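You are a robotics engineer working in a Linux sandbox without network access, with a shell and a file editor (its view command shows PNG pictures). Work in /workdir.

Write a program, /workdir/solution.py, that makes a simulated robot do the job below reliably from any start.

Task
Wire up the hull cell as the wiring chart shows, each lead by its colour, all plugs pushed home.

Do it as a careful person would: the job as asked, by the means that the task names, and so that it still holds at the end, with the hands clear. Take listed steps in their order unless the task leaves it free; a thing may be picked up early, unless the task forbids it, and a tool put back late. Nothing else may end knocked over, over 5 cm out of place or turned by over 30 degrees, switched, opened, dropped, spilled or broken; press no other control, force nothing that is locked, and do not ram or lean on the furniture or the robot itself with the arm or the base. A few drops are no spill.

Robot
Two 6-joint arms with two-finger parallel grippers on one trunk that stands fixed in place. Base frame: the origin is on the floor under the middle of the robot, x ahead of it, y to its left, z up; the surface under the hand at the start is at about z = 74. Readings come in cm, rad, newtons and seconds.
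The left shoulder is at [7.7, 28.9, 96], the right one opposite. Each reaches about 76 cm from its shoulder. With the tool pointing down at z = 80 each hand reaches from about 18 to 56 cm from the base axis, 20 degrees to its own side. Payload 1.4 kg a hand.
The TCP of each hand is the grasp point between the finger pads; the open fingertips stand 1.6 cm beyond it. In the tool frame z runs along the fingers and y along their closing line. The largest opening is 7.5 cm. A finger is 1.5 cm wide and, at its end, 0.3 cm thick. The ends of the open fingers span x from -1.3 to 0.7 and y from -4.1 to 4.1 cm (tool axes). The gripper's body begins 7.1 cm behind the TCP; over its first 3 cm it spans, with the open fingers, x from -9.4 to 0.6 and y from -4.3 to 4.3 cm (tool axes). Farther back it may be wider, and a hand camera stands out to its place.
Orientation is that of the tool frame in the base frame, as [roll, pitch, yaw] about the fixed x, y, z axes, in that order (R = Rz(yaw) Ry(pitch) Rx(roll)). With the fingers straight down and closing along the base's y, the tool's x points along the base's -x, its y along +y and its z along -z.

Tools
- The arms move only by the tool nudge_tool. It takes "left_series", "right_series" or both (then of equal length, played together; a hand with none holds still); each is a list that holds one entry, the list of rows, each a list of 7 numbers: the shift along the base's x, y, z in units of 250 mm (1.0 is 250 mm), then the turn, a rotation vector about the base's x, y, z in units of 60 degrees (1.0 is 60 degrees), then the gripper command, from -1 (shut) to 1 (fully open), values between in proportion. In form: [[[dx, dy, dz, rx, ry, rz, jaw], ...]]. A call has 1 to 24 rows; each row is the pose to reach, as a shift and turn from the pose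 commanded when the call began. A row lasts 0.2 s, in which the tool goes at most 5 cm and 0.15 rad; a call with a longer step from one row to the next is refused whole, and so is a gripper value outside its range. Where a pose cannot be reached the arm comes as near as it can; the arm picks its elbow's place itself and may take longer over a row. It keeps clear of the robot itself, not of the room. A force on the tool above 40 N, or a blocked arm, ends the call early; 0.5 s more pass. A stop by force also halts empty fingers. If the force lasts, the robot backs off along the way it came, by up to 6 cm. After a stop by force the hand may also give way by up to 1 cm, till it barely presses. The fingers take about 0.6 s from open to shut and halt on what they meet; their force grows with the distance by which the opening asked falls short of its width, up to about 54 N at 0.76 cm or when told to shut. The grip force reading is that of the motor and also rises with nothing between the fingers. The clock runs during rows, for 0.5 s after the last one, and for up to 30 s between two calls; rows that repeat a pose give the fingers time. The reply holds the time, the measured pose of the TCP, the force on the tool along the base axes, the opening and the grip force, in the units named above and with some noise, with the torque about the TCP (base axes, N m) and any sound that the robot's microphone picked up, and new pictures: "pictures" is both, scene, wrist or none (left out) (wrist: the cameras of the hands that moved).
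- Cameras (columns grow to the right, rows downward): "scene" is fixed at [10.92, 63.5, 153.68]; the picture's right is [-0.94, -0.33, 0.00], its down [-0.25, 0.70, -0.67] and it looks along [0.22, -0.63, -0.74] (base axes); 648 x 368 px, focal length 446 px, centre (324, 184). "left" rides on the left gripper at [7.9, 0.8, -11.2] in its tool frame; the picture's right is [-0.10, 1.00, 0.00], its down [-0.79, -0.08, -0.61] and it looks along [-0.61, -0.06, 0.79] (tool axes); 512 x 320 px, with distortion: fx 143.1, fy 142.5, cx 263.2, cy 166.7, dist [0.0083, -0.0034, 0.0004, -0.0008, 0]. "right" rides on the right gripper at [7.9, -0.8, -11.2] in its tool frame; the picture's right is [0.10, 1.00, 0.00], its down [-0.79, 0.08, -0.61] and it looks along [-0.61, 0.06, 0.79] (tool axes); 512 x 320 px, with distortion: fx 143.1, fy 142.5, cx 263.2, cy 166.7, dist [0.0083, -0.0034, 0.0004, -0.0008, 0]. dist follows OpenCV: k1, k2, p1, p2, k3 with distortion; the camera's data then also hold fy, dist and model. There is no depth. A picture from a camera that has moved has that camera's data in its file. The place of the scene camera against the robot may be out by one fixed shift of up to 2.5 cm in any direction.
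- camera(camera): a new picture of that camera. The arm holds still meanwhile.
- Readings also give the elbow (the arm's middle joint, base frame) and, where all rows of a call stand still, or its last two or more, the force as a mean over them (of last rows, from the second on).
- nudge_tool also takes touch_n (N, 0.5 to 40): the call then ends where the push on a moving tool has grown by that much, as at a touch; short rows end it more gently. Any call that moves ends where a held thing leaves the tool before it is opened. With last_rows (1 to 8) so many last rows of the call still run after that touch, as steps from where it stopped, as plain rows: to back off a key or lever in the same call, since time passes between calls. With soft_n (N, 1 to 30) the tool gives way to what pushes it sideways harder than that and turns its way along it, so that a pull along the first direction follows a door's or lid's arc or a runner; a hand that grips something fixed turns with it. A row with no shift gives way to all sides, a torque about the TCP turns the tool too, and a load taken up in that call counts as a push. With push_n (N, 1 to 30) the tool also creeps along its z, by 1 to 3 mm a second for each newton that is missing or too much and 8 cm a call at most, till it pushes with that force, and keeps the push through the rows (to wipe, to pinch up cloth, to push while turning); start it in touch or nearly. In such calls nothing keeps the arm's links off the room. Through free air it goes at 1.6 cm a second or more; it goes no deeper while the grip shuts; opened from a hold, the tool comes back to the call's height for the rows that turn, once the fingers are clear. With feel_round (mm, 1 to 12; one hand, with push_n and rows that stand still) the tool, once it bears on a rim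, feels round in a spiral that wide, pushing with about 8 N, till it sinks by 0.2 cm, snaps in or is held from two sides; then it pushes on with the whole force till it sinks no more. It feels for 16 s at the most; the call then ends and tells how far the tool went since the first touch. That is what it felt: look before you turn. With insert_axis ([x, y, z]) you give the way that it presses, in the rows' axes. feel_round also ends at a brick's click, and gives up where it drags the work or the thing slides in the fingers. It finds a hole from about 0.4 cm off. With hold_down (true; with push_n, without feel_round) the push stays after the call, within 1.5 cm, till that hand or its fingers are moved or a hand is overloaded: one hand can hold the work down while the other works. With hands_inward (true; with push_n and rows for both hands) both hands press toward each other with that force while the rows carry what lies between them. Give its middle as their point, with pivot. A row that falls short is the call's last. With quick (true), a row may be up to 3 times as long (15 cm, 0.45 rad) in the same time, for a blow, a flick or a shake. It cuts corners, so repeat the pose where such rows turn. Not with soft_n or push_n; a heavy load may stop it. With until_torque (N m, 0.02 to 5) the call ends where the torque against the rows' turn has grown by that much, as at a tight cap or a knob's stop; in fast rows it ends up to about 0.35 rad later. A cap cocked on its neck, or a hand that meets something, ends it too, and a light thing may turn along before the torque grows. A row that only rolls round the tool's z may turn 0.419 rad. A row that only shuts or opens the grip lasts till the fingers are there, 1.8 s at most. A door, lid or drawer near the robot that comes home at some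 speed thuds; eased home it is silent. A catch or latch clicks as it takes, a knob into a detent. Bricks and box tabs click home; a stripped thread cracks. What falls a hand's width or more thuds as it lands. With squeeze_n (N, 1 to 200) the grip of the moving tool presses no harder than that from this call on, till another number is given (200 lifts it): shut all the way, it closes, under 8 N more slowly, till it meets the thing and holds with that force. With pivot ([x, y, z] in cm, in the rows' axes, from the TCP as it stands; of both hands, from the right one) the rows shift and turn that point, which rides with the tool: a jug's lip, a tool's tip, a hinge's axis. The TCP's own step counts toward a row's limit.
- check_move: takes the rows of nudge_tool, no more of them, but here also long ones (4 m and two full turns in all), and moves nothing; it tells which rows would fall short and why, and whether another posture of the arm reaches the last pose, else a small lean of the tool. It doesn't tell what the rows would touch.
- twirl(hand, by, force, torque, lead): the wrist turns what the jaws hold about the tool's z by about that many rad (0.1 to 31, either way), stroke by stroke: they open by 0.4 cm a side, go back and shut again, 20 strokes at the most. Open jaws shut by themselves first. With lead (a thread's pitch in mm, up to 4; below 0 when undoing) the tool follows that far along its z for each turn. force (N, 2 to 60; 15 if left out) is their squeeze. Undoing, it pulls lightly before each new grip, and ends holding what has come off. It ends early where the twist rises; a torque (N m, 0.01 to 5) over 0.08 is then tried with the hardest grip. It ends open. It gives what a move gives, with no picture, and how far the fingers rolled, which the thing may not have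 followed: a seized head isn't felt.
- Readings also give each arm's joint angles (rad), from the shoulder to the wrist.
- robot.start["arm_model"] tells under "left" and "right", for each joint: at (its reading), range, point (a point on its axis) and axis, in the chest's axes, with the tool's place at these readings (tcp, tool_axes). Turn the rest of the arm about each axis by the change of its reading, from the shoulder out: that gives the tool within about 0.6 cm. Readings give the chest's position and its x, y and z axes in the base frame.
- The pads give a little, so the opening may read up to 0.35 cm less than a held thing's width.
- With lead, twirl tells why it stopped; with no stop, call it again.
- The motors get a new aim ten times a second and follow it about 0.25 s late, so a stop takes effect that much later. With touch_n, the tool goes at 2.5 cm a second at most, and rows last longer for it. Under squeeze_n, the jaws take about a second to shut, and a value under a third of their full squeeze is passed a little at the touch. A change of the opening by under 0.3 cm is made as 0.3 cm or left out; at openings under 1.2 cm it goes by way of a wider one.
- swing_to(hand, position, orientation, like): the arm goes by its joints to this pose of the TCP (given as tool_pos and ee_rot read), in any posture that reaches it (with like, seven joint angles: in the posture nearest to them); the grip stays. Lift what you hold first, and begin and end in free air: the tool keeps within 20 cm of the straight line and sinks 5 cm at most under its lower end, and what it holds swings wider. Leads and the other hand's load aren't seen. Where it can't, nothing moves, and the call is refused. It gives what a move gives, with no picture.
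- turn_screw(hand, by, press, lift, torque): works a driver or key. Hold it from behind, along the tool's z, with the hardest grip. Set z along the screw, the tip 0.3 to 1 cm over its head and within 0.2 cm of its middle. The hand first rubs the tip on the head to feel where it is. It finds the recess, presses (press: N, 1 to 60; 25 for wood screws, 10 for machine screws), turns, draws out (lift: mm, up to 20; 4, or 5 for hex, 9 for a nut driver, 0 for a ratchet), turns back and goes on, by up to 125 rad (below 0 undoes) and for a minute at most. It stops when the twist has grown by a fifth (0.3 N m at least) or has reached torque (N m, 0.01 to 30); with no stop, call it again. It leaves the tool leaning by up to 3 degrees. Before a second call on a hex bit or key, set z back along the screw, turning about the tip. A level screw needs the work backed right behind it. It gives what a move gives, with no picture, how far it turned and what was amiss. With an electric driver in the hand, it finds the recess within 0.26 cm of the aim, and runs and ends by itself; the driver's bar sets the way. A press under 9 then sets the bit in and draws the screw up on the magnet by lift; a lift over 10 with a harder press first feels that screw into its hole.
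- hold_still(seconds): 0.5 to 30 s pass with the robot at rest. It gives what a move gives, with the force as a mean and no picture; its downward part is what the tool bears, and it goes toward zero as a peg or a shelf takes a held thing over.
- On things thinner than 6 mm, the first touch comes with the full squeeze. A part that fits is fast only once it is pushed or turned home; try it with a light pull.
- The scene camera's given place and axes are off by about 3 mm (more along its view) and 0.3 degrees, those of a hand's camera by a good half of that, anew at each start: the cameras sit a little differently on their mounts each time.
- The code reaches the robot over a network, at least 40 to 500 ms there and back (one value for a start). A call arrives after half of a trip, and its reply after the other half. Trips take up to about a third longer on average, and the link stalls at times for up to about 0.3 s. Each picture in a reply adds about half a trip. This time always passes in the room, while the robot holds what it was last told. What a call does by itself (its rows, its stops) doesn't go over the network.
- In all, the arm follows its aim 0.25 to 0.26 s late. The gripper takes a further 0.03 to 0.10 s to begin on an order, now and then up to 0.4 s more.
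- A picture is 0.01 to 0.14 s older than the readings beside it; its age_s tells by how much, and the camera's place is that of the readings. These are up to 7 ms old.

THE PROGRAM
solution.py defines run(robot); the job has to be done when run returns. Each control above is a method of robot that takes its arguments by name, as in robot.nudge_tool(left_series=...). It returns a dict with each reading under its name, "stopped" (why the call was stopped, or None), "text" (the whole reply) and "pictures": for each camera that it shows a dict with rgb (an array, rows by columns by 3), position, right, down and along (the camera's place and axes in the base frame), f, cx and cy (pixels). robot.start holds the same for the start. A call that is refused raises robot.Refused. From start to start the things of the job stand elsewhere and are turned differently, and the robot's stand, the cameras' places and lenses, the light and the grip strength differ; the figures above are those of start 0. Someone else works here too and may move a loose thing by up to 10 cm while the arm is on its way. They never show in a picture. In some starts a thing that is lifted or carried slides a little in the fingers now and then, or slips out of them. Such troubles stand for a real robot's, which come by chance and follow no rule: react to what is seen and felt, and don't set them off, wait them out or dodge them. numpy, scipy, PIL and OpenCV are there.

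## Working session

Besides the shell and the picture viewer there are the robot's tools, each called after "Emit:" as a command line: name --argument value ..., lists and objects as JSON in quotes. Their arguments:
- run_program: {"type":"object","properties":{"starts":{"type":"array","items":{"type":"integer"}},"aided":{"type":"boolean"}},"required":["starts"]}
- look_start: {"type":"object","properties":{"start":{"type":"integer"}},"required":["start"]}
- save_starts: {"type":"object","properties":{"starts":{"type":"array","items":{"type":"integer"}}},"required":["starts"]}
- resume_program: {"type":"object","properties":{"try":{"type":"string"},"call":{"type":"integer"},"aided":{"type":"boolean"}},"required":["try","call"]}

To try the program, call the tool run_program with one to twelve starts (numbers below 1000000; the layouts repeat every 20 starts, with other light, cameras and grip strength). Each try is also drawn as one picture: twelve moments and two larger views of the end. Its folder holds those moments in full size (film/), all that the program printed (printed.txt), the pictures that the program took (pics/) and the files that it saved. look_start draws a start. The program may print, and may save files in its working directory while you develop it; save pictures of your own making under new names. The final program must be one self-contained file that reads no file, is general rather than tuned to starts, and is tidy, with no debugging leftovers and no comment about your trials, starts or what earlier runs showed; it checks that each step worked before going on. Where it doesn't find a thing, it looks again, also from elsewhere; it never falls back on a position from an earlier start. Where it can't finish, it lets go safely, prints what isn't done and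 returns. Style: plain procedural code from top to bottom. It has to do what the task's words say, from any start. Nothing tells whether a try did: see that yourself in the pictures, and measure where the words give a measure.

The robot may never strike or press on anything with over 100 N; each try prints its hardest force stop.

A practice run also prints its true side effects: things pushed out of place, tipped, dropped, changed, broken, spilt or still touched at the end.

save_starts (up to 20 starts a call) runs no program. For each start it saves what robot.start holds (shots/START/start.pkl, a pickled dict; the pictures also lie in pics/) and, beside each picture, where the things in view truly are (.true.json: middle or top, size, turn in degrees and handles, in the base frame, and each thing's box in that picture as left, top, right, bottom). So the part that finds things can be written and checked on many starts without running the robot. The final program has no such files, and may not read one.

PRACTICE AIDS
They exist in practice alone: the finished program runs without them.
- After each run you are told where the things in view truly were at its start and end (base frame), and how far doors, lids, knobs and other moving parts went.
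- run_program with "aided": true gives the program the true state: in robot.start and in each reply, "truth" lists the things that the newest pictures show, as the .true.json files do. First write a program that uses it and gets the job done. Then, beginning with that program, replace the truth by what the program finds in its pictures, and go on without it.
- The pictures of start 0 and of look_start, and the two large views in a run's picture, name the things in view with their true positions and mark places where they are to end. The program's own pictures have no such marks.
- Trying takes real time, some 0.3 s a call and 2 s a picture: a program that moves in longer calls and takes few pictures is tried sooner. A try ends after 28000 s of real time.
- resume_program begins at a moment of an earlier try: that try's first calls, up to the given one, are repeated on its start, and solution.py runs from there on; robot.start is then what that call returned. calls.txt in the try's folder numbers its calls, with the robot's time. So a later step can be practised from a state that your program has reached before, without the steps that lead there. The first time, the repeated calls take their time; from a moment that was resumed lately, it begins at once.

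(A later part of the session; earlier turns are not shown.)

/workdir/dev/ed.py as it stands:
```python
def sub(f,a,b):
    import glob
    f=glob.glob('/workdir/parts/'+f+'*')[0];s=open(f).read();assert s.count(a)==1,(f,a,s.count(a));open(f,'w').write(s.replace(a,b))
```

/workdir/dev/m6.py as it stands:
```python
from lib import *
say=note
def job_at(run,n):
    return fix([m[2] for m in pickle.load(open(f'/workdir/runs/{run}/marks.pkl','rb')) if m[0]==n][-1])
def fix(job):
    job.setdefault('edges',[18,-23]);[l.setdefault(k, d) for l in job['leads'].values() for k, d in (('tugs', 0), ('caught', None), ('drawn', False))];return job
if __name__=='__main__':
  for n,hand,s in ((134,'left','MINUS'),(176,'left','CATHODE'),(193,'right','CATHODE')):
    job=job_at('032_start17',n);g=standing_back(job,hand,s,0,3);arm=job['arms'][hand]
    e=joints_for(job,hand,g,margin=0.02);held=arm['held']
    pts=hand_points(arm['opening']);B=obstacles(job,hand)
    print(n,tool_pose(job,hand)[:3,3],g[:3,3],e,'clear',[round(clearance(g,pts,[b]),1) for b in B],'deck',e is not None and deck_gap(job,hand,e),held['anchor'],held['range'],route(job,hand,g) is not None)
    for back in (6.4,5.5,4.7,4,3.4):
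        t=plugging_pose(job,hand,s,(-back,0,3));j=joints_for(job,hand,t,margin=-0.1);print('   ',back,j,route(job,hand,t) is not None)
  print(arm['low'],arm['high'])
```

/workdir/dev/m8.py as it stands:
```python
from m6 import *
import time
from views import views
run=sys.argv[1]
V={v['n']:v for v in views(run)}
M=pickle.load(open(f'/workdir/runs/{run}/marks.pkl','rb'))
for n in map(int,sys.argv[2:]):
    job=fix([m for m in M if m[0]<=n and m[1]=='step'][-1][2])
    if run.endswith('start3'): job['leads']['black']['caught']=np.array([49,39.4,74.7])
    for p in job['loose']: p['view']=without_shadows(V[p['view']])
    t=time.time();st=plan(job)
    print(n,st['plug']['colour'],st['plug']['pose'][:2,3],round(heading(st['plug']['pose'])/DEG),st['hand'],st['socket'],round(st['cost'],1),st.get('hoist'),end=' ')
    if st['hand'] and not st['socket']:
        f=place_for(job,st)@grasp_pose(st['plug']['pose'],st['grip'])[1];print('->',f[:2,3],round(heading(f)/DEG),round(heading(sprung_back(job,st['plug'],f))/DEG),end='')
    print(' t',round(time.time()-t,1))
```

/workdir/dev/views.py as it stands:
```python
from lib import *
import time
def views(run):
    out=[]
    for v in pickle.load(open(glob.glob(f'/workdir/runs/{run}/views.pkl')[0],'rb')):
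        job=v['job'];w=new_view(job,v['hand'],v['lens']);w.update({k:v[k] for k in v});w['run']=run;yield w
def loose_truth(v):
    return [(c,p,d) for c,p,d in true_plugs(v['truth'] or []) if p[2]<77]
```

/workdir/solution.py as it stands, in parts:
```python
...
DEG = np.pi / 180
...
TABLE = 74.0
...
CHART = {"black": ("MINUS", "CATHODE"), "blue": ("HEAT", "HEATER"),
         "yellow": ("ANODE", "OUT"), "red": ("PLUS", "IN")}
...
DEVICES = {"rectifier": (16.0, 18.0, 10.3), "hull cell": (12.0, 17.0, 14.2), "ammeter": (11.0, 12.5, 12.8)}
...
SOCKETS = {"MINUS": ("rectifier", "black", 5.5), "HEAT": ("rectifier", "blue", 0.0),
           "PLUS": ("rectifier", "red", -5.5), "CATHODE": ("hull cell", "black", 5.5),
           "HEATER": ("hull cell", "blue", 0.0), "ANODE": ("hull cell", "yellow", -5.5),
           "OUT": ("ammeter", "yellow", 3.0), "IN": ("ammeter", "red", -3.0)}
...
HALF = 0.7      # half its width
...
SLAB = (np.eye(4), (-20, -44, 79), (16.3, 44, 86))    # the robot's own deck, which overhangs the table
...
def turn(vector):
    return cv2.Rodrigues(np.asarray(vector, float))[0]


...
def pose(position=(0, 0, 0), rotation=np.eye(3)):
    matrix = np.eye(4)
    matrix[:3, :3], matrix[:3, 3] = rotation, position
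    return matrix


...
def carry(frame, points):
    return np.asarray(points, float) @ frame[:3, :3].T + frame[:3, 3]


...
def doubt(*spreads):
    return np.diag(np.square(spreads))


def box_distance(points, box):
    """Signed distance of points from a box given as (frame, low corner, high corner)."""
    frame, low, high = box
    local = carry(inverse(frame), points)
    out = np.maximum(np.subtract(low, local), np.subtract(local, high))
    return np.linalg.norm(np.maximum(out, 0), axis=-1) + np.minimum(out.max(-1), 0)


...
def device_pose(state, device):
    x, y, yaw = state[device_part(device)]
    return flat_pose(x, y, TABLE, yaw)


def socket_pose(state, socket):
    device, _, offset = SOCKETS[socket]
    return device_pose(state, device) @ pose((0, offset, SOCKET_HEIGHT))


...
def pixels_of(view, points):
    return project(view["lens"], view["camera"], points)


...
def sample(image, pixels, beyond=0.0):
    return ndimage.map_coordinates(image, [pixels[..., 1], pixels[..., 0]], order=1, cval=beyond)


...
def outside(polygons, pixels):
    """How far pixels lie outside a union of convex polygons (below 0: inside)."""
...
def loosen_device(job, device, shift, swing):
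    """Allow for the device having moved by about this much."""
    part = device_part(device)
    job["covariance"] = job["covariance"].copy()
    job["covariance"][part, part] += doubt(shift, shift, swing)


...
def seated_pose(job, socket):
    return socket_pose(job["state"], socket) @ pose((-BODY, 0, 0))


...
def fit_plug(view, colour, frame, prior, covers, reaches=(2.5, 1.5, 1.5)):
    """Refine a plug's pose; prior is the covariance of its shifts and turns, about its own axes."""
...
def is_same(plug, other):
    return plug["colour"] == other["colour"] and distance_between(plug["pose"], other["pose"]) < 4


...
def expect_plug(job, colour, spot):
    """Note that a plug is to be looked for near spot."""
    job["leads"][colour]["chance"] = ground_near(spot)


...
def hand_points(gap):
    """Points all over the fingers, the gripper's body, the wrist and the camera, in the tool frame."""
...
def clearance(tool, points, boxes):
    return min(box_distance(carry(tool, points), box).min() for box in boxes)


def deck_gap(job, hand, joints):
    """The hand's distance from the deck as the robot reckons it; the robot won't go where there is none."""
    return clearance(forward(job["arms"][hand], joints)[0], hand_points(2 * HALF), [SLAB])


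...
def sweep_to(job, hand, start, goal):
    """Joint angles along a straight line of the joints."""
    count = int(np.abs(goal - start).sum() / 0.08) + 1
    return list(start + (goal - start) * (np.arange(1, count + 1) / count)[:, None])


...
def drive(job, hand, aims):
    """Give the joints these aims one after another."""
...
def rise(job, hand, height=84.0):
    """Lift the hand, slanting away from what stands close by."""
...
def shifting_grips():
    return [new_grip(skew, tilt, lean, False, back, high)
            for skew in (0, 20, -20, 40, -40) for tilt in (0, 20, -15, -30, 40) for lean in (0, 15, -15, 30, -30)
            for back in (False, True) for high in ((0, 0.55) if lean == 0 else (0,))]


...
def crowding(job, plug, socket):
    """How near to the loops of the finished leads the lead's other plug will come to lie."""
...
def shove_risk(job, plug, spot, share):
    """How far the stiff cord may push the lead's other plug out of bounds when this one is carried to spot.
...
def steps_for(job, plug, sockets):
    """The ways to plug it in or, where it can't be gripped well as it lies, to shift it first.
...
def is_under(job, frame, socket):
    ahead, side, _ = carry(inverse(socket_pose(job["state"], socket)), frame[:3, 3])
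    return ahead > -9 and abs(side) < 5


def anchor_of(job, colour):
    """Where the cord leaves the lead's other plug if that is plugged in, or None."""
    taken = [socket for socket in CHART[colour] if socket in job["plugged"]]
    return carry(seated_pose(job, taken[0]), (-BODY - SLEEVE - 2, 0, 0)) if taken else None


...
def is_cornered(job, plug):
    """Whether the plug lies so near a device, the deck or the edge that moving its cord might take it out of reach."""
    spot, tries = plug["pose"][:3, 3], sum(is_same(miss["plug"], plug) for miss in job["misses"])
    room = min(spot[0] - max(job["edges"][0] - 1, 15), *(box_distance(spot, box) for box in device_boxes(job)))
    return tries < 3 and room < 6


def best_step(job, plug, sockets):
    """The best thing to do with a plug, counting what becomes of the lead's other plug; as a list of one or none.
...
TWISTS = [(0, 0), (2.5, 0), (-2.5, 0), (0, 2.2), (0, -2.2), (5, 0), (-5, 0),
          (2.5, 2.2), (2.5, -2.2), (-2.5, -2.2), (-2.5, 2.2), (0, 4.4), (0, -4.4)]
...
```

```bash
cd /workdir; cp -r parts parts_043; cd dev; cat > /tmp/e4.py <<'E'
from ed import sub
sub('d','''        return (np.min(matches, axis=0) + np.mean(matches, axis=0)) / 2 - (1 - dark if device == "ammeter" else dark) / 2
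''','''        wrong_panel = 1 - dark if device == "ammeter" else dark
        return (np.min(matches, axis=0) + np.mean(matches, axis=0) - wrong_panel) / 2
''')
sub('e','''carry(frame, line + side * across)), np.nan) for side in (0, 1, -1))''','''carry(frame, line + side * across)), np.nan)
                           for side in (0, 1, -1))''')
sub('e','''    return np.stack(np.meshgrid(np.arange(13, 66, 0.25), np.arange(-60, 65, 0.25), TABLE + height, indexing="ij"), -1)[:, :, 0]''','''    xs, ys = np.arange(13, 66, 0.25), np.arange(-60, 65, 0.25)
    return np.stack(np.meshgrid(xs, ys, TABLE + height, indexing="ij"), -1)[:, :, 0]''')
sub('e','''def in_sight(''','''def loose_plugs(job, colour):
    return [plug for plug in job["loose"] if plug["colour"] == colour]


def foreign_plugs(job, colour):
    return [plug for plug in job["loose"] if plug["colour"] != colour]


def in_sight(''')
sub('f','''    if joints is None or (joints - offsets < arm["low"] + margin).any() or (joints - offsets > arm["high"] - margin).any():
''','''    if joints is None or np.minimum(joints - offsets - arm["low"], arm["high"] - joints + offsets).min() < margin:
''')
sub('f','''max(height - frame[2, 3], 0))) for frame in (start, goal)]''','''max(height - frame[2, 3], 0)))
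                for frame in (start, goal)]''')
sub('f','''    jaw = job["arms"][hand]["opening"] / 3.75 - 1
    rows = [[*map(float, step[:3] / 25), *map(float, step[3:] / (60 * DEG)), float(np.clip(jaw, -1, 1))] for step in steps]
''','''    jaw = np.clip(job["arms"][hand]["opening"] / 3.75 - 1, -1, 1)
    rows = [np.r_[step[:3] / 25, step[3:] / (60 * DEG), jaw].tolist() for step in steps]
''')
sub('f','''    drive(job, hand, [arm["aim"] + (middle - arm["aim"]) * share + size * swing for share, size in zip(shares, sizes)] + [middle])''','''    aims = [arm["aim"] + (middle - arm["aim"]) * share + size * swing for share, size in zip(shares, sizes)]
    drive(job, hand, aims + [middle])''')
sub('f','def sweep_to(job, hand, start, goal)','def sweep_to(start, goal)')
sub('f','sweep_to(job, hand, rise[-1]','sweep_to(rise[-1]')
sub('h','''    view = plug["view"]
    pixels = pixels_of(view, points)
    tone = np.max([sample(view["tone"][colour], pixels, np.nan) for colour in CHART if colour != plug["colour"]], axis=0)
    return np.where(outside(view["covers"], pixels) > 1, tone, np.nan)
''','''    view = plug["view"]
    pixels = pixels_of(view, points)
    tones = [sample(view["tone"][colour], pixels, np.nan) for colour in CHART if colour != plug["colour"]]
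    return np.where(outside(view["covers"], pixels) > 1, np.max(tones, axis=0), np.nan)
''')
sub('h','''    zone = np.array(list(itertools.product(np.linspace(-1.5, 1.0, 8), np.linspace(0.9, grip["opening"] / 2 + 0.4, 6), [0])))
''','''    finger = grip["opening"] / 2
    zone = np.array(list(itertools.product(np.linspace(-1.5, 1.0, 8), np.linspace(0.9, finger + 0.4, 6), [0])))
''')
sub('h','''(-2.2, -grip["opening"] / 2 - 0.9, -1), (1.7, grip["opening"] / 2 + 0.9, 1))''','''(-2.2, -finger - 0.9, -1), (1.7, finger + 0.9, 1))''')
sub('h','''    near = sum(box_distance(carry(other["pose"], axis), swept).min() < 0 for other in job["loose"]
               if other["colour"] != plug["colour"])
''','''    near = sum(box_distance(carry(other["pose"], axis), swept).min() < 0
               for other in foreign_plugs(job, plug["colour"]))
''')
sub('h','''def choose_grip(''','''def misses_at(job, plug):
    return [miss for miss in job["misses"] if is_same(miss["plug"], plug)]


def choose_grip(''')
sub('h','''[miss for miss in job["misses"] if miss["hand"] == hand and not miss["socket"] and is_same(miss["plug"], plug)]''','''[miss for miss in misses_at(job, plug) if miss["hand"] == hand and not miss["socket"]]''')
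sub('h','''    return 3 * max(1.3 - joints[2], 0) + 1.5 * sum((miss["hand"], miss["socket"]) == (hand, socket) for miss in job["misses"])''','''    misses = sum((miss["hand"], miss["socket"]) == (hand, socket) for miss in job["misses"])
    return 3 * max(1.3 - joints[2], 0) + 1.5 * misses''')
sub('h','''tries = sum(is_same(miss["plug"], plug) for miss in job["misses"]) + job''','''tries = len(misses_at(job, plug)) + job''')
sub('h','''    spot, tries = plug["pose"][:3, 3], sum(is_same(miss["plug"], plug) for miss in job["misses"])
''','''    spot = plug["pose"][:3, 3]
''')
sub('h','return tries < 3 and room < 6','return len(misses_at(job, plug)) < 3 and room < 6')
sub('h','''    left, right = (carry(socket_pose(job["state"], socket), (-7 - 12 * np.sin(angles)) * (1, 0, 0)) for socket in CHART[colour])
''','''    bulge = (-7 - 12 * np.sin(angles)) * (1, 0, 0)
    left, right = (carry(socket_pose(job["state"], socket), bulge) for socket in CHART[colour])
''')
sub('h','''axis=1).min(), 0) for other in job["loose"] if other is not plug)
    for other in CHART:
        if other != colour and (job["order"].index(other) < job["order"].index(colour) or anchor_of(job, other) is not None):
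''','''axis=1).min(), 0)
                for other in job["loose"] if other is not plug)
    earlier = job["order"][:job["order"].index(colour)]
    for other in CHART:
        if other in earlier or (other != colour and anchor_of(job, other) is not None):
''')
sub('h','''    waits = caught is not None and anchor_of(job, plug["colour"]) is None and np.linalg.norm(plug["pose"][:3, 3] - caught) < 16
    steps = [] if waits else steps_for(job, plug, sockets)
    for step in steps:
        step["cost"] += 10 * max(0.7 - plug["share"], 0) + (crowding(job, plug, step["socket"]) if step["socket"] else 1)
        if step["socket"]:
            step["cost"] += min(shove_risk(job, plug, carry(seated_pose(job, step["socket"]), (-9, 0, 0)), 0.6), 4)
''','''    is_short = caught is not None and np.linalg.norm(plug["pose"][:3, 3] - caught) < 16
    steps = [] if is_short and anchor_of(job, plug["colour"]) is None else steps_for(job, plug, sockets)
    for step in steps:
        step["cost"] += 10 * max(0.7 - plug["share"], 0)
        if step["socket"]:
            spot = carry(seated_pose(job, step["socket"]), (-9, 0, 0))
            step["cost"] += crowding(job, plug, step["socket"]) + min(shove_risk(job, plug, spot, 0.6), 4)
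        else:
            step["cost"] += 1
''')
sub('h','''        steps = [step for plug in job["loose"] if plug["colour"] == colour for step in best_step(job, plug, sockets)]
        handy = [step for step in steps if step["hand"]]
        if steps:
            best = min([step for step in handy if is_cornered(job, step["plug"])] or handy or steps, key=lambda step: step["cost"])
''','''        steps = [step for plug in loose_plugs(job, colour) for step in best_step(job, plug, sockets)]
        handy = [step for step in steps if step["hand"]]
        cornered = [step for step in handy if is_cornered(job, step["plug"])]
        if steps:
            best = min(cornered or handy or steps, key=lambda step: step["cost"])
''')
sub('h','''[other for other in job["loose"] if other["colour"] == plug["colour"] and other is not plug]''','''[other for other in loose_plugs(job, plug["colour"]) if other is not plug]''')
sub('h','''[other["pose"] for other in job["loose"] if other["colour"] == colour and not is_same(other, plug)]''','''[other["pose"] for other in loose_plugs(job, colour) if not is_same(other, plug)]''')
sub('i_pick','''    close = fit_plug(view, plug["colour"], start, plug["doubt"] + doubt(0.1, 0.3, 0.25, 0.02, 0.02, 0.03), view["covers"])
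''','''    prior = plug["doubt"] + doubt(0.1, 0.3, 0.25, 0.02, 0.02, 0.03)
    close = fit_plug(view, plug["colour"], start, prior, view["covers"])
''')
sub('i_pick','''    for pitch in np.array([0, 8, -8, 16, -16]) * DEG:
        fit = fit_plug(view, held["colour"], start @ pose((0, 0, 0), turn((0, pitch, 0))), doubt(0.1, across, 0.2, 0.02, 0.015, 0.01), [])
''','''    prior = doubt(0.1, across, 0.2, 0.02, 0.015, 0.01)
    for pitch in np.array([0, 8, -8, 16, -16]) * DEG:
        fit = fit_plug(view, held["colour"], start @ pose((0, 0, 0), turn((0, pitch, 0))), prior, [])
''')
sub('i_tug','''        loosen_device(job, min(DEVICES, key=lambda device: np.linalg.norm(device_pose(job["state"], device)[:3, 3] - spot)), 1, 5 * DEG)
''','''        nearest = min(DEVICES, key=lambda device: np.linalg.norm(device_pose(job["state"], device)[:3, 3] - spot))
        loosen_device(job, nearest, 1, 5 * DEG)
''')
sub('i_tug','''for plug in job["loose"] if plug["colour"] != colour)
        slack''','''for plug in foreign_plugs(job, colour))
        slack''')
sub('i_tug','''        return loops + plugs + slack / 3 + abs(frame[0, 3] - 30) / 2 + 10 * any(is_under(job, frame, other) for other in SOCKETS)
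''','''        under = any(is_under(job, frame, other) for other in SOCKETS)
        return loops + plugs + slack / 3 + abs(frame[0, 3] - 30) / 2 + 10 * under
''')
sub('i_tug','''        expect_plug(job, job["arms"][hand]["held"]["colour"], spot)
        job["loose"] = [plug for plug in job["loose"] if plug["colour"] != job["arms"][hand]["held"]["colour"]]
''','''        colour = job["arms"][hand]["held"]["colour"]
        expect_plug(job, colour, spot)
        job["loose"] = foreign_plugs(job, colour)
''')
sub('i_tug','''for other in job["loose"] if other["colour"] == colour and other is not plug]''','''for other in loose_plugs(job, colour) if other is not plug]''')
sub('i_tug','''    grips, steps = [grip for grip in shifting_grips() if not grip["skew"] and not grip["high"] and abs(grip["lean"]) < 20 * DEG], []
    spots = [plug["pose"][:3, 3] for plug in job["loose"]] + [end]
''','''    grips = [grip for grip in shifting_grips() if not (grip["skew"] or grip["high"]) and abs(grip["lean"]) < 20 * DEG]
    spots, steps = [plug["pose"][:3, 3] for plug in job["loose"]] + [end], []
''')
sub('i_tug','''    for x, y in itertools.product(np.arange(max(near + 5, 24), 49, 3), np.arange(right + 6, min(job["span"][1], 33), 3)):
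''','''    xs, ys = np.arange(max(near + 5, 24), 49, 3), np.arange(right + 6, min(job["span"][1], 33), 3)
    for x, y in itertools.product(xs, ys):
''')
sub('i_tug','''tilt=share * step["grip"]["tilt"]) for share in (0, 0.5, 1)]''','''tilt=share * step["grip"]["tilt"])
             for share in (0, 0.5, 1)]''')
sub('i_tug','''[plug for plug in job["loose"] if plug["colour"] != colour or np.linalg''','''[plug for plug in job["loose"]
                    if plug["colour"] != colour or np.linalg''')
sub('j','''        if clearance(tool, hand_points(2 * HALF), [SLAB]) > 1.2 and (joints is None or deck_gap(job, hand, joints) > 1.2):
''','''        room = clearance(tool, hand_points(2 * HALF), [SLAB])
        if room > 1.2 and (joints is None or deck_gap(job, hand, joints) > 1.2):
''')
sub('j','''        stuck = len(depths) > 1 and min(pushed[0], *depths[-2:]) > face + 0.3 and np.abs(place[1:] - tried[-2]).max() < 0.1
''','''        still = len(tried) > 1 and np.abs(place[1:] - tried[-2]).max() < 0.1
        stuck = still and min(pushed[0], *depths[-2:]) > face + 0.3
''')
sub('j','''    rounds = [((0, 0), (17, 21, 24))] + [(twist, (24,)) for twist in TWISTS[1:]] + [(twist, (28,)) for twist in TWISTS[:5]]
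''','''    rounds = [((0, 0), (17, 21, 24))] + [(twist, (24,)) for twist in TWISTS[1:]]
    rounds += [(twist, (28,)) for twist in TWISTS[:5]]
''')
sub('k','''[plug["pose"][0, 3] for plug in job["loose"] if plug["colour"] == colour] or [50]))''','''[plug["pose"][0, 3] for plug in loose_plugs(job, colour)] or [50]))''')
sub('k','''for plug in [plug for plug in job["loose"] if plug["colour"] == colour]:''','''for plug in loose_plugs(job, colour):''')
sub('k','''not any(plug["colour"] == colour for plug in job["loose"])]''','''not loose_plugs(job, colour)]''')
sub('g','''sum(plug["colour"] == colour for plug in job["loose"])''','''len(loose_plugs(job, colour))''')
E
PYTHONPATH=. python /tmp/e4.py; cd ..; python final.py; awk 'length>120' solution.py; cd dev; python m8.py 043_start28 39 134 289 395; python m8.py 043_start43 47 98; python m8.py 043_start42 337; grep -E "^\[(39|134|289|395)\] . STEP" ../runs/043_start28/notes.txt | cut -c1-100
```

```text
unused ['run']
undefined set()
2044 lines; longest 120 over 120: 0
39 yellow [31.27 33.11] 78 left None 2.5 None -> [36. 31.] 108 108 t 1.3
134 black [31.48 44.54] 93 left MINUS 0.0 False  t 0.0
289 black [30.41  5.92] -9 left None 3.5 False -> [30.  1.] -99 -74 t 0.3
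395 yellow [20.36 -6.56] -113 left OUT 4.9 False  t 0.1
47 black [44.16 -0.27] -98 left CATHODE 4.5 False  t 0.0
98 black [50.47 45.58] 81 left None 4.5 False -> [39.5 45.5] 81 100 t 0.8
337 red [22.9  32.43] 82 left None 4.9 True -> [33.  30.5] 52 52 t 1.5
[39] * STEP yellow [31.27 33.11] 78 left shift skew/tilt/lean [0, 0, 0]   clutter 0.00  cost 2.50 sh
[134] * STEP black [31.48 44.54] 93 left MINUS skew/tilt/lean [0, 46, 0]   clutter 0.00  cost 0.00 s
[289] * STEP black [30.41  5.92] -9 left shift skew/tilt/lean [0, 0, 0]   clutter 0.00  cost 3.50 sh
[395] * STEP yellow [20.36 -6.56] -113 left OUT skew/tilt/lean [-12, 46, 0]   clutter 0.25  cost 4.8
```

Emit:
run_program --starts '[100,101,102,103,104,105,106,107,108,109,110,111]'

```text
start 100: the program ran to its end; ended at 1036 s after 443 calls; force stops 0; side effects: none; picture: runs/044_start100/film.png
truly, at the start (base frame, cm): red lead middle [19.5, -0.8, 74.3]; red plug middle [18.5, 26.9, 74.7], turned 66.0 degrees; red plug middle [20.2, -28.5, 74.7], turned 100.0 degrees; yellow lead middle [23.6, 3.4, 74.3]; yellow plug middle [23.0, 23.1, 74.7], turned 125.0 degrees; yellow plug middle [24.3, -16.3, 74.7], turned 101.0 degrees; black lead middle [43.1, 14.0, 74.3]; black plug middle [46.4, 37.5, 74.7], turned 7.0 degrees; black plug middle [39.7, -9.4, 74.7], turned 56.0 degrees; blue lead middle [35.3, 2.8, 74.3]; blue plug middle [34.0, 26.4, 74.7], turned 97.0 degrees; blue plug middle [36.7, -20.9, 74.7], turned 95.0 degrees; ammeter middle [49.6, -18.5, 80.4], turned -106.0 degrees; rectifier middle [54.1, 21.0, 79.1], turned -87.0 degrees; hull cell middle [53.6, 1.4, 81.1], turned -91.0 degrees; green specimen middle [33.5, 46.0, 75.2], turned 58.0 degrees
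truly, at the end (base frame, cm): red lead middle [31.5, -1.7, 75.8]; red plug middle [45.1, 15.0, 78.2], turned -13.0 degrees; red plug middle [42.2, -19.5, 78.2], turned 81.0 degrees; yellow lead middle [34.9, -6.3, 76.2]; yellow plug middle [46.2, -4.0, 78.2], turned 59.0 degrees; yellow plug middle [43.9, -13.7, 78.2], turned 87.0 degrees; black lead middle [33.6, 14.9, 75.9]; black plug middle [44.4, 25.9, 78.2], turned 76.0 degrees; black plug middle [46.4, 7.0, 78.2], turned 145.0 degrees; blue lead middle [33.5, 11.1, 76.0]; blue plug middle [44.8, 20.4, 78.2], turned -70.0 degrees; blue plug middle [46.3, 1.5, 78.2], turned -160.0 degrees; green specimen middle [33.5, 46.0, 75.2], turned 58.0 degrees; black specimen middle [33.5, 52.0, 75.2], turned -90.0 degrees; green specimen middle [40.5, 46.0, 75.2], turned -53.0 degrees; red specimen middle [40.5, 52.0, 75.2], turned 95.0 degrees
All leads are wired as the chart shows, and each plug has snapped home.

start 101: the program ran to its end; ended at 828 s after 355 calls; force stops 0; side effects: none; picture: runs/044_start101/film.png
truly, at the start (base frame, cm): red lead middle [36.9, 5.2, 74.4]; red plug middle [39.9, 32.6, 74.7], turned 93.0 degrees; red plug middle [31.5, -21.9, 74.7], turned 44.0 degrees; yellow lead middle [35.9, -3.8, 74.3]; yellow plug middle [33.2, 15.7, 74.7], turned 152.0 degrees; yellow plug middle [36.3, -23.4, 74.7], turned 79.0 degrees; black lead middle [38.9, -0.6, 74.4]; black plug middle [34.7, 22.5, 74.7], turned 102.0 degrees; black plug middle [40.5, -24.3, 74.7], turned 93.0 degrees; blue lead middle [45.7, 1.5, 74.3]; blue plug middle [46.0, 25.2, 74.7], turned 94.0 degrees; blue plug middle [45.6, -22.2, 74.7], turned 92.0 degrees; ammeter middle [59.3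, -23.9, 80.4], turned -111.0 degrees; hull cell middle [61.0, -3.6, 81.1], turned -88.0 degrees; rectifier middle [61.2, 17.7, 79.1], turned -84.0 degrees; green specimen middle [43.5, 41.0, 75.2], turned 58.0 degrees
truly, at the end (base frame, cm): red lead middle [42.1, -5.2, 76.3]; red plug middle [52.5, 11.3, 78.2], turned -74.0 degrees; red plug middle [51.9, -24.3, 78.2], turned -126.0 degrees; yellow lead middle [44.1, -12.6, 76.4]; yellow plug middle [53.9, -9.3, 78.2], turned 44.0 degrees; yellow plug middle [53.9, -18.7, 78.2], turned -132.0 degrees; black lead middle [41.0, 9.7, 76.0]; black plug middle [51.4, 22.2, 78.2], turned -61.0 degrees; black plug middle [53.5, 1.7, 78.2], turned 120.0 degrees; blue lead middle [41.1, 5.9, 75.8]; blue plug middle [52.0, 16.7, 78.2], turned -4.0 degrees; blue plug middle [53.7, -3.8, 78.2], turned 103.0 degrees; thread guard middle [35.0, 56.5, 75.0], turned 180.0 degrees; green specimen middle [43.5, 41.0, 75.2], turned 58.0 degrees; black specimen middle [43.5, 47.0, 75.2], turned -90.0 degrees; green specimen middle [50.5, 41.0, 75.2], turned -53.0 degrees
All leads are wired as the chart shows, and each plug has snapped home.

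start 102: the program ran to its end; ended at 3891 s after 1840 calls; force stops 31, the hardest at 46 N; side effects: none; picture: runs/044_start102/film.png
truly, at the start (base frame, cm): red lead middle [21.0, 4.7, 74.3]; red plug middle [23.7, 32.3, 74.7], turned 58.0 degrees; red plug middle [18.1, -22.8, 74.7], turned 92.0 degrees; yellow lead middle [24.9, -0.2, 74.3]; yellow plug middle [27.5, 19.3, 74.7], turned 115.0 degrees; yellow plug middle [22.4, -19.7, 74.7], turned 92.0 degrees; black lead middle [31.0, 7.5, 74.3]; black plug middle [28.7, 31.1, 74.7], turned 77.0 degrees; black plug middle [33.2, -16.1, 74.7], turned 89.0 degrees; blue lead middle [33.9, -8.7, 74.3]; blue plug middle [33.4, 15.0, 74.7], turned 95.0 degrees; blue plug middle [34.5, -32.4, 74.7], turned 94.0 degrees; ammeter middle [50.1, -23.2, 80.4], turned -102.0 degrees; rectifier middle [49.7, 18.3, 79.1], turned -72.0 degrees; hull cell middle [52.8, -4.9, 81.1], turned -97.0 degrees; green specimen middle [33.5, 41.0, 75.2], turned 58.0 degrees
truly, at the end (base frame, cm): red lead middle [33.4, -2.7, 75.6]; red plug middle [42.6, 10.2, 78.2], turned 26.0 degrees; red plug middle [48.2, -17.2, 78.2], turned 22.0 degrees; yellow lead middle [40.2, -12.4, 75.3]; yellow plug middle [37.1, -2.7, 75.1], turned -72.0 degrees; yellow plug middle [53.7, -14.9, 78.2], turned -158.0 degrees; black lead middle [35.5, 3.3, 75.9]; black plug middle [39.2, 20.6, 78.2], turned 82.0 degrees; black plug middle [49.5, -3.5, 78.2], turned -77.0 degrees; blue lead middle [36.7, -0.3, 75.9]; blue plug middle [40.9, 15.4, 78.2], turned 100.0 degrees; blue plug middle [52.2, -8.3, 78.2], turned 126.0 degrees; green specimen middle [33.5, 41.0, 75.2], turned 58.0 degrees; black specimen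 middle [33.5, 47.0, 75.2], turned -90.0 degrees; green specimen middle [40.5, 41.0, 75.2], turned -53.0 degrees; thread guard middle [25.0, 56.5, 75.0], turned 180.0 degrees
Not done: there is no yellow plug in ANODE of the hull cell

start 103: the program ran to its end; ended at 1810 s after 786 calls; force stops 1, the hardest at 40 N; side effects: none; picture: runs/044_start103/film.png
truly, at the start (base frame, cm): red lead middle [28.5, 11.0, 74.3]; red plug middle [29.1, 38.6, 74.7], turned 62.0 degrees; red plug middle [27.6, -16.7, 74.7], turned 96.0 degrees; yellow lead middle [32.6, 5.1, 74.3]; yellow plug middle [33.3, 24.8, 74.7], turned 121.0 degrees; yellow plug middle [32.1, -14.6, 74.7], turned 98.0 degrees; black lead middle [47.0, 23.0, 74.3]; black plug middle [50.0, 46.5, 74.8], turned 82.0 degrees; black plug middle [43.9, -0.5, 74.7], turned 82.0 degrees; blue lead middle [41.1, 7.7, 74.3]; blue plug middle [41.6, 31.4, 74.7], turned 93.0 degrees; blue plug middle [40.7, -16.0, 74.7], turned 93.0 degrees; rectifier middle [53.9, 31.0, 79.2], turned -83.0 degrees; hull cell middle [53.8, 11.0, 81.1], turned -89.0 degrees; ammeter middle [55.2, -7.6, 80.4], turned -97.0 degrees; green specimen middle [38.5, 56.0, 75.2], turned 58.0 degrees
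truly, at the end (base frame, cm): red lead middle [35.1, 6.8, 75.9]; red plug middle [46.2, 24.6, 78.3], turned 60.0 degrees; red plug middle [48.1, -9.8, 78.2], turned -122.0 degrees; yellow lead middle [38.7, 3.8, 76.6]; yellow plug middle [46.6, 5.5, 78.2], turned 89.0 degrees; yellow plug middle [48.8, -3.8, 78.2], turned -97.0 degrees; black lead middle [43.3, 32.4, 75.1]; black plug middle [36.9, 36.7, 75.5], turned -83.0 degrees; black plug middle [46.4, 16.7, 78.2], turned -102.0 degrees; blue lead middle [34.2, 19.8, 75.9]; blue plug middle [45.8, 30.1, 78.3], turned -59.0 degrees; blue plug middle [46.5, 11.0, 78.2], turned 109.0 degrees; green specimen middle [38.5, 56.0, 75.2], turned 58.0 degrees; black specimen middle [38.5, 62.0, 75.2], turned -90.0 degrees; green specimen middle [45.5, 56.0, 75.2], turned -53.0 degrees; red specimen middle [45.5, 62.0, 75.2], turned 95.0 degrees
While freeing the left hand: left hand out of reach, approached as far as the arm can
While freeing the left hand: there is no clear way
While freeing the left hand: there is no clear way
Not done: there is no black plug in MINUS of the rectifier

start 104: the program ran to its end; ended at 999 s after 472 calls; force stops 0; side effects: none; picture: runs/044_start104/film.png
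truly, at the start (base frame, cm): red lead middle [29.8, 2.4, 74.3]; red plug middle [31.4, 30.1, 74.7], turned 61.0 degrees; red plug middle [28.1, -25.2, 74.7], turned 94.0 degrees; yellow lead middle [38.3, -7.0, 74.3]; yellow plug middle [40.3, 12.6, 74.7], turned 117.0 degrees; yellow plug middle [36.5, -26.6, 74.7], turned 94.0 degrees; black lead middle [42.0, 7.0, 74.3]; black plug middle [42.2, 30.7, 74.7], turned 71.0 degrees; black plug middle [41.7, -16.7, 74.7], turned 83.0 degrees; blue lead middle [45.2, -4.1, 74.3]; blue plug middle [48.7, 19.4, 74.7], turned 86.0 degrees; blue plug middle [41.9, -27.5, 74.7], turned 84.0 degrees; hull cell middle [59.0, 0.7, 81.1], turned -88.0 degrees; ammeter middle [62.0, -17.0, 80.4], turned -81.0 degrees; rectifier middle [62.8, 22.4, 79.1], turned -81.0 degrees; green specimen middle [43.5, 46.0, 75.2], turned 58.0 degrees
truly, at the end (base frame, cm): red lead middle [43.8, -4.2, 76.2]; red plug middle [54.5, 15.5, 78.2], turned -99.0 degrees; red plug middle [55.8, -21.1, 78.2], turned 176.0 degrees; yellow lead middle [43.6, -9.2, 76.1]; yellow plug middle [51.9, -5.0, 78.2], turned -48.0 degrees; yellow plug middle [54.8, -15.2, 78.2], turned 133.0 degrees; black lead middle [40.5, 14.7, 75.9]; black plug middle [52.8, 26.4, 78.2], turned -44.0 degrees; black plug middle [51.5, 5.9, 78.2], turned 113.0 degrees; blue lead middle [41.0, 10.6, 75.8]; blue plug middle [53.7, 21.0, 78.2], turned -61.0 degrees; blue plug middle [51.7, 0.4, 78.2], turned 96.0 degrees; green specimen middle [43.5, 46.0, 75.2], turned 58.0 degrees; black specimen middle [43.5, 52.0, 75.2], turned -90.0 degrees; thread guard middle [35.0, 61.5, 75.0], turned 180.0 degrees; green specimen middle [50.5, 46.0, 75.2], turned -53.0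 degrees
All leads are wired as the chart shows, and each plug has snapped home.

start 105: the program ran to its end; ended at 809 s after 369 calls; force stops 0; side effects: none; picture: runs/044_start105/film.png
truly, at the start (base frame, cm): red lead middle [31.4, 10.6, 74.4]; red plug middle [38.3, 37.0, 74.7], turned 66.0 degrees; red plug middle [26.6, -16.0, 74.7], turned 116.0 degrees; yellow lead middle [29.8, 5.0, 74.4]; yellow plug middle [32.3, 23.9, 74.7], turned 46.0 degrees; yellow plug middle [32.9, -14.3, 74.7], turned 76.0 degrees; black lead middle [32.2, 10.0, 74.3]; black plug middle [28.6, 33.4, 74.7], turned 95.0 degrees; black plug middle [36.4, -13.3, 74.7], turned 77.0 degrees; blue lead middle [39.5, -1.8, 74.3]; blue plug middle [42.6, 21.7, 74.7], turned 86.0 degrees; blue plug middle [36.6, -25.3, 74.7], turned 87.0 degrees; ammeter middle [55.0, -17.0, 80.4], turned -90.0 degrees; rectifier middle [55.5, 23.7, 79.1], turned -73.0 degrees; hull cell middle [57.1, 0.9, 81.1], turned -99.0 degrees; green specimen middle [38.5, 46.0, 75.2], turned 58.0 degrees
truly, at the end (base frame, cm): red lead middle [37.5, -1.6, 75.9]; red plug middle [48.2, 15.6, 78.2], turned 130.0 degrees; red plug middle [48.2, -20.0, 78.2], turned 90.0 degrees; yellow lead middle [38.6, -7.4, 76.2]; yellow plug middle [49.0, -3.4, 78.2], turned 61.0 degrees; yellow plug middle [48.2, -14.0, 78.2], turned 143.0 degrees; black lead middle [38.4, 11.4, 76.1]; black plug middle [44.9, 26.1, 78.2], turned -48.0 degrees; black plug middle [50.8, 7.4, 78.2], turned 104.0 degrees; blue lead middle [36.5, 9.9, 75.6]; blue plug middle [46.6, 20.9, 78.2], turned 46.0 degrees; blue plug middle [49.9, 2.0, 78.2], turned 110.0 degrees; green specimen middle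 [38.5, 46.0, 75.2], turned 58.0 degrees; black specimen middle [38.5, 52.0, 75.2], turned -90.0 degrees; thread guard middle [30.0, 61.5, 75.0], turned 180.0 degrees; green specimen middle [45.5, 46.0, 75.2], turned -53.0 degrees
All leads are wired as the chart shows, and each plug has snapped home.

start 106: the program ran to its end; ended at 956 s after 395 calls; force stops 0; side effects: none; picture: runs/044_start106/film.png
truly, at the start (base frame, cm): red lead middle [27.2, -9.8, 74.3]; red plug middle [28.2, 17.9, 74.7], turned 62.0 degrees; red plug middle [26.1, -37.5, 74.7], turned 96.0 degrees; yellow lead middle [31.2, -8.0, 74.3]; yellow plug middle [31.6, 11.7, 74.7], turned 122.0 degrees; yellow plug middle [31.0, -27.7, 74.7], turned 99.0 degrees; black lead middle [37.0, 1.2, 74.3]; black plug middle [35.2, 24.8, 74.7], turned 76.0 degrees; black plug middle [38.5, -22.5, 74.7], turned 87.0 degrees; blue lead middle [44.5, -13.6, 74.3]; blue plug middle [43.5, 10.1, 74.7], turned 97.0 degrees; blue plug middle [45.7, -37.3, 74.7], turned 95.0 degrees; ammeter middle [58.8, -27.6, 80.4], turned -81.0 degrees; hull cell middle [59.1, -10.0, 81.1], turned -86.0 degrees; rectifier middle [57.1, 11.4, 79.1], turned -80.0 degrees; green specimen middle [38.5, 36.0, 75.2], turned 58.0 degrees
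truly, at the end (base frame, cm): red lead middle [39.5, -15.7, 75.9]; red plug middle [48.8, 4.3, 78.2], turned 76.0 degrees; red plug middle [52.6, -31.6, 78.2], turned -88.0 degrees; yellow lead middle [41.6, -19.8, 76.4]; yellow plug middle [52.2, -16.0, 78.2], turned 79.0 degrees; yellow plug middle [51.7, -25.7, 78.2], turned 168.0 degrees; black lead middle [37.6, 2.7, 76.1]; black plug middle [47.0, 15.2, 78.2], turned 90.0 degrees; black plug middle [51.4, -5.0, 78.2], turned 174.0 degrees; blue lead middle [38.1, -1.5, 75.9]; blue plug middle [47.9, 9.8, 78.2], turned 92.0 degrees; blue plug middle [51.8, -10.5, 78.2], turned -146.0 degrees; thread guard middle [30.0, 51.5, 75.0], turned 180.0 degrees; black specimen middle [38.5, 42.0, 75.2], turned -90.0 degrees; green specimen middle [38.5, 36.0, 75.2], turned 58.0 degrees; red specimen middle [45.5, 42.0, 75.2], turned 95.0 degrees
All leads are wired as the chart shows, and each plug has snapped home.

start 107: the program ran to its end; ended at 940 s after 409 calls; force stops 0; side effects: none; picture: runs/044_start107/film.png
truly, at the start (base frame, cm): red lead middle [32.6, 7.1, 74.3]; red plug middle [36.4, 34.5, 74.7], turned 69.0 degrees; red plug middle [28.9, -20.4, 74.7], turned 88.0 degrees; yellow lead middle [35.4, -5.0, 74.3]; yellow plug middle [37.6, 14.5, 74.7], turned 102.0 degrees; yellow plug middle [35.0, -24.6, 74.7], turned 93.0 degrees; black lead middle [46.2, -3.1, 74.4]; black plug middle [51.2, 20.1, 74.7], turned -96.0 degrees; black plug middle [42.0, -26.4, 74.7], turned 72.0 degrees; blue lead middle [49.9, 6.8, 74.3]; blue plug middle [50.5, 30.5, 74.7], turned 82.0 degrees; blue plug middle [49.1, -16.9, 74.7], turned 99.0 degrees; ammeter middle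 [59.7, -17.7, 80.4], turned -95.0 degrees; rectifier middle [62.0, 21.0, 79.1], turned -87.0 degrees; hull cell middle [61.3, -0.5, 81.1], turned -88.0 degrees; green specimen middle [43.5, 46.0, 75.2], turned 58.0 degrees
truly, at the end (base frame, cm): red lead middle [41.0, -2.5, 75.9]; red plug middle [53.0, 15.1, 78.2], turned 51.0 degrees; red plug middle [52.7, -20.1, 78.2], turned -151.0 degrees; yellow lead middle [43.2, -9.0, 76.1]; yellow plug middle [54.2, -6.2, 78.2], turned 16.0 degrees; yellow plug middle [53.2, -14.1, 78.2], turned -175.0 degrees; black lead middle [41.5, 14.0, 76.0]; black plug middle [52.4, 26.1, 78.2], turned 50.0 degrees; black plug middle [53.9, 4.8, 78.2], turned -131.0 degrees; blue lead middle [41.8, 10.3, 75.9]; blue plug middle [52.7, 20.6, 78.2], turned 73.0 degrees; blue plug middle [54.1, -0.7, 78.2], turned 160.0 degrees; green specimen middle [43.5, 46.0, 75.2], turned 58.0 degrees; black specimen middle [43.5, 52.0, 75.2], turned -90.0 degrees; thread guard middle [35.0, 61.5, 75.0], turned 180.0 degrees; green specimen middle [50.5, 46.0, 75.2], turned -53.0 degrees
All leads are wired as the chart shows, and each plug has snapped home.

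start 108: the program ran to its end; ended at 879 s after 340 calls; force stops 0; side effects: none; picture: runs/044_start108/film.png
truly, at the start (base frame, cm): red lead middle [23.3, 9.3, 74.3]; red plug middle [22.0, 36.9, 74.7], turned 84.0 degrees; red plug middle [24.3, -18.4, 74.7], turned 99.0 degrees; yellow lead middle [26.7, 14.2, 74.3]; yellow plug middle [31.8, 33.2, 74.7], turned 102.0 degrees; yellow plug middle [19.6, -4.1, 74.7], turned -116.0 degrees; black lead middle [35.7, 21.5, 74.3]; black plug middle [32.0, 44.9, 74.7], turned 77.0 degrees; black plug middle [39.1, -2.0, 74.7], turned 92.0 degrees; blue lead middle [42.6, 10.4, 74.3]; blue plug middle [40.5, 34.0, 74.7], turned 99.0 degrees; blue plug middle [44.9, -13.2, 74.7], turned 98.0 degrees; ammeter middle [54.2, -7.2, 80.4], turned -95.0 degrees; rectifier middle [55.4, 31.1, 79.1], turned -93.0 degrees; hull cell middle [53.6, 10.4, 81.1], turned -98.0 degrees; green specimen middle [38.5, 56.0, 75.2], turned 58.0 degrees
truly, at the end (base frame, cm): red lead middle [34.9, 8.2, 76.0]; red plug middle [45.9, 26.1, 78.2], turned -83.0 degrees; red plug middle [47.2, -9.6, 78.2], turned 117.0 degrees; yellow lead middle [36.3, 2.1, 76.1]; yellow plug middle [45.5, 6.0, 78.2], turned 82.0 degrees; yellow plug middle [47.7, -3.6, 78.2], turned 98.0 degrees; black lead middle [34.8, 26.9, 76.1]; black plug middle [46.4, 37.1, 78.2], turned -40.0 degrees; black plug middle [47.1, 16.9, 78.2], turned 93.0 degrees; blue lead middle [34.5, 22.8, 75.9]; blue plug middle [46.1, 31.6, 78.2], turned -76.0 degrees; blue plug middle [46.3, 11.5, 78.2], turned 93.0 degrees; green specimen middle [38.5, 56.0, 75.2], turned 58.0 degrees; black specimen middle [38.5, 62.0, 75.2], turned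 -90.0 degrees; green specimen middle [45.5, 56.0, 75.2], turned -53.0 degrees; red specimen middle [45.5, 62.0, 75.2], turned 95.0 degrees
All leads are wired as the chart shows, and each plug has snapped home.

start 109: the program ran to its end; ended at 784 s after 334 calls; force stops 1, the hardest at 40 N; side effects: none; picture: runs/044_start109/film.png
truly, at the start (base frame, cm): red lead middle [30.7, 1.0, 74.3]; red plug middle [33.7, 28.5, 74.7], turned 58.0 degrees; red plug middle [27.5, -26.5, 74.7], turned 91.0 degrees; yellow lead middle [35.2, -16.4, 74.3]; yellow plug middle [33.7, 3.2, 74.7], turned 128.0 degrees; yellow plug middle [37.0, -36.1, 74.7], turned 104.0 degrees; black lead middle [42.2, -5.2, 74.3]; black plug middle [41.4, 18.5, 74.7], turned 73.0 degrees; black plug middle [42.8, -28.9, 74.7], turned 85.0 degrees; blue lead middle [48.6, -10.0, 74.3]; blue plug middle [48.5, 13.7, 74.7], turned 94.0 degrees; blue plug middle [48.9, -33.7, 74.7], turned 93.0 degrees; hull cell middle [61.3, -8.7, 81.1], turned -89.0 degrees; rectifier middle [60.6, 12.5, 79.1], turned -89.0 degrees; ammeter middle [62.9, -28.5, 80.4], turned -105.0 degrees; green specimen middle [43.5, 36.0, 75.2], turned 58.0 degrees
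truly, at the end (base frame, cm): red lead middle [41.9, -11.6, 75.8]; red plug middle [51.4, 6.7, 78.2], turned 80.0 degrees; red plug middle [55.5, -29.6, 78.2], turned 132.0 degrees; yellow lead middle [45.1, -18.3, 76.2]; yellow plug middle [54.1, -14.3, 78.2], turned 80.0 degrees; yellow plug middle [57.1, -23.9, 78.2], turned -137.0 degrees; black lead middle [41.4, 4.8, 76.0]; black plug middle [51.2, 17.7, 78.2], turned 80.0 degrees; black plug middle [54.0, -3.3, 78.2], turned -139.0 degrees; blue lead middle [41.0, 2.2, 76.0]; blue plug middle [51.3, 12.2, 78.2], turned 1.0 degrees; blue plug middle [54.0, -8.8, 78.2], turned -101.0 degrees; thread guard middle [35.0, 51.5, 75.0], turned 180.0 degrees; black specimen middle [43.5, 42.0, 75.2], turned -90.0 degrees; green specimen middle [43.5, 36.0, 75.2], turned 58.0 degrees; red specimen middle [50.5, 42.0, 75.2], turned 95.0 degrees
All leads are wired as the chart shows, and each plug has snapped home.

start 110: the program ran to its end; ended at 1010 s after 446 calls; force stops 0; side effects: none; picture: runs/044_start110/film.png
truly, at the start (base frame, cm): red lead middle [33.7, 8.1, 74.3]; red plug middle [34.7, 35.8, 74.7], turned 37.0 degrees; red plug middle [32.7, -19.5, 74.7], turned 94.0 degrees; yellow lead middle [35.3, 0.1, 74.4]; yellow plug middle [31.5, 19.4, 74.7], turned -115.0 degrees; yellow plug middle [37.0, -19.5, 74.7], turned 43.0 degrees; black lead middle [49.6, 10.4, 74.3]; black plug middle [44.9, 33.6, 74.7], turned 81.0 degrees; black plug middle [54.1, -12.9, 74.7], turned 90.0 degrees; blue lead middle [44.8, -1.1, 74.3]; blue plug middle [45.5, 22.6, 74.7], turned 92.0 degrees; blue plug middle [44.3, -24.7, 74.7], turned 92.0 degrees; hull cell middle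 [57.6, 1.9, 81.1], turned -80.0 degrees; rectifier middle [61.5, 22.9, 79.1], turned -84.0 degrees; green specimen middle [43.5, 46.0, 75.2], turned 58.0 degrees; ammeter middle [63.5, -16.0, 80.4], turned -92.0 degrees
truly, at the end (base frame, cm): red lead middle [42.7, -2.0, 76.5]; red plug middle [52.8, 16.4, 78.2], turned -74.0 degrees; red plug middle [56.6, -18.7, 78.2], turned -82.0 degrees; yellow lead middle [43.8, -10.2, 76.2]; yellow plug middle [51.4, -4.8, 78.2], turned 90.0 degrees; yellow plug middle [56.9, -12.7, 78.2], turned -108.0 degrees; black lead middle [39.4, 14.4, 75.9]; black plug middle [51.6, 27.3, 78.2], turned -31.0 degrees; black plug middle [49.5, 6.1, 78.2], turned 111.0 degrees; blue lead middle [39.9, 10.7, 75.9]; blue plug middle [52.2, 21.8, 78.2], turned -36.0 degrees; blue plug middle [50.4, 0.6, 78.2], turned 107.0 degrees; green specimen middle [43.5, 46.0, 75.2], turned 58.0 degrees; black specimen middle [43.5, 52.0, 75.2], turned -90.0 degrees; thread guard middle [35.0, 61.5, 75.0], turned 180.0 degrees; green specimen middle [50.5, 46.0, 75.2], turned -53.0 degrees
All leads are wired as the chart shows, and each plug has snapped home.

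start 111: the program ran to its end; ended at 886 s after 365 calls; force stops 0; side effects: none; picture: runs/044_start111/film.png
truly, at the start (base frame, cm): red lead middle [27.7, 5.7, 74.3]; red plug middle [27.5, 33.4, 74.7], turned 64.0 degrees; red plug middle [27.7, -22.0, 74.7], turned 98.0 degrees; yellow lead middle [30.1, 8.2, 74.3]; yellow plug middle [31.2, 27.8, 74.7], turned 120.0 degrees; yellow plug middle [29.1, -11.5, 74.7], turned 97.0 degrees; black lead middle [35.6, 6.7, 74.3]; black plug middle [35.5, 30.4, 74.7], turned 71.0 degrees; black plug middle [35.5, -17.0, 74.7], turned 83.0 degrees; blue lead middle [43.5, 12.5, 74.3]; blue plug middle [46.2, 36.0, 74.7], turned 88.0 degrees; blue plug middle [41.0, -11.1, 74.7], turned 86.0 degrees; ammeter middle [54.5, -16.9, 80.4], turned -93.0 degrees; rectifier middle [56.6, 22.0, 79.1], turned -86.0 degrees; hull cell middle [56.0, 1.3, 81.1], turned -85.0 degrees; green specimen middle [38.5, 46.0, 75.2], turned 58.0 degrees
truly, at the end (base frame, cm): red lead middle [36.0, -2.4, 75.9]; red plug middle [47.7, 15.8, 78.2], turned -77.0 degrees; red plug middle [47.5, -19.5, 78.2], turned -167.0 degrees; yellow lead middle [38.1, -7.8, 76.2]; yellow plug middle [49.2, -4.8, 78.2], turned 74.0 degrees; yellow plug middle [47.8, -13.5, 78.2], turned 144.0 degrees; black lead middle [35.9, 14.8, 76.0]; black plug middle [46.8, 26.7, 78.2], turned 48.0 degrees; black plug middle [48.2, 6.2, 78.2], turned 127.0 degrees; blue lead middle [36.3, 10.5, 75.9]; blue plug middle [47.3, 21.3, 78.2], turned 43.0 degrees; blue plug middle [48.7, 0.7, 78.2], turned 109.0 degrees; green specimen middle [38.5, 46.0, 75.2], turned 58.0 degrees; black specimen middle [38.5, 52.0, 75.2],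 turned -90.0 degrees; thread guard middle [30.0, 61.5, 75.0], turned 180.0 degrees; green specimen middle [45.5, 46.0, 75.2], turned -53.0 degrees
All leads are wired as the chart shows, and each plug has snapped home.
```

```bash
cd /workdir; cp solution.py sol_044.py; ls runs/044_start102 runs/044_start102/film; ls runs/044_start102/pics | wc -l; ls runs/044_start102/pics | head -8; head -c 1200 runs/044_start102/calls.txt; echo; cat runs/044_start102/pics/$(ls runs/044_start102/pics | grep json | sed -n 9p) | head -c 1200
```

```text
runs/044_start102:
calls.txt
film
film.png
pics
printed.txt
solution.py

runs/044_start102/film:
00_0s.png
01_75s.png
02_171s.png
03_340s.png
04_654s.png
05_902s.png
06_1380s.png
07_1894s.png
08_2453s.png
09_2864s.png
10_3351s.png
11_3891s.png
682
000_left.json
000_left.png
000_right.json
000_right.png
000_scene.json
000_scene.png
004_left.json
004_left.png
1 3.2 s nudge_tool
2 5.7 s nudge_tool
3 5.8 s camera
4 9.2 s nudge_tool
5 9.3 s camera
6 11.5 s nudge_tool
7 11.6 s camera
8 14.6 s nudge_tool
9 14.7 s camera
10 17.4 s nudge_tool
11 17.5 s camera
12 20.7 s nudge_tool
13 20.8 s camera
14 23.9 s nudge_tool
15 23.9 s camera
16 29.6 s nudge_tool
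17 31.6 s nudge_tool
18 35.8 s nudge_tool
19 35.9 s camera
20 39.3 s nudge_tool
21 39.4 s camera
22 41.5 s nudge_tool
23 41.6 s camera
24 44.6 s nudge_tool
25 44.7 s camera
26 47.6 s nudge_tool
27 47.7 s camera
28 50.7 s nudge_tool
29 50.8 s camera
30 53.8 s nudge_tool
31 53.9 s camera
32 60.5 s nudge_tool
33 61.5 s nudge_tool
34 61.6 s camera
35 66.6 s nudge_tool
36 69.6 s nudge_tool
37 69.7 s camera
38 74.8 s nudge_tool
39 74.9 s camera
40 80.3 s nudge_tool
41 83.5 s nudge_tool
42 83.6 s camera
43 87.4 s nudge_tool
44 92.0 s nudge_tool
45 92.1 s camera
46 97.5 s nudge_tool
47 102.1 s nudge_tool
48 102.2 s camera
49 105.1 s nudge_tool
50 105.2 s camera
51 111.2 s nudge_tool
52 113.8 s nudge_tool
53 115.2 s hold_still
54 115.3 s camera
55 119.5 s nudge_tool
56 120.7 s nudge_tool
57 120.8 s camera
58 124.6 s nudge_tool
59 128.2 s nudge_tool
60 132.6 s nudge_tool
61 134.8 s nudge_tool
62 136.0 s
{"position": [21.26, -4.76, 87.38], "right": [0.0822, 0.9929, 0.086], "down": [0.118, -0.0954, 0.9885], "along": [0.9896, -0.0712, -0.125], "f": 143.1, "cx": 263.2, "cy": 166.7, "fy": 142.5, "dist": [0.0083, -0.0034, 0.0004, -0.0008, 0], "model": "radial", "age_s": 0.045}
```

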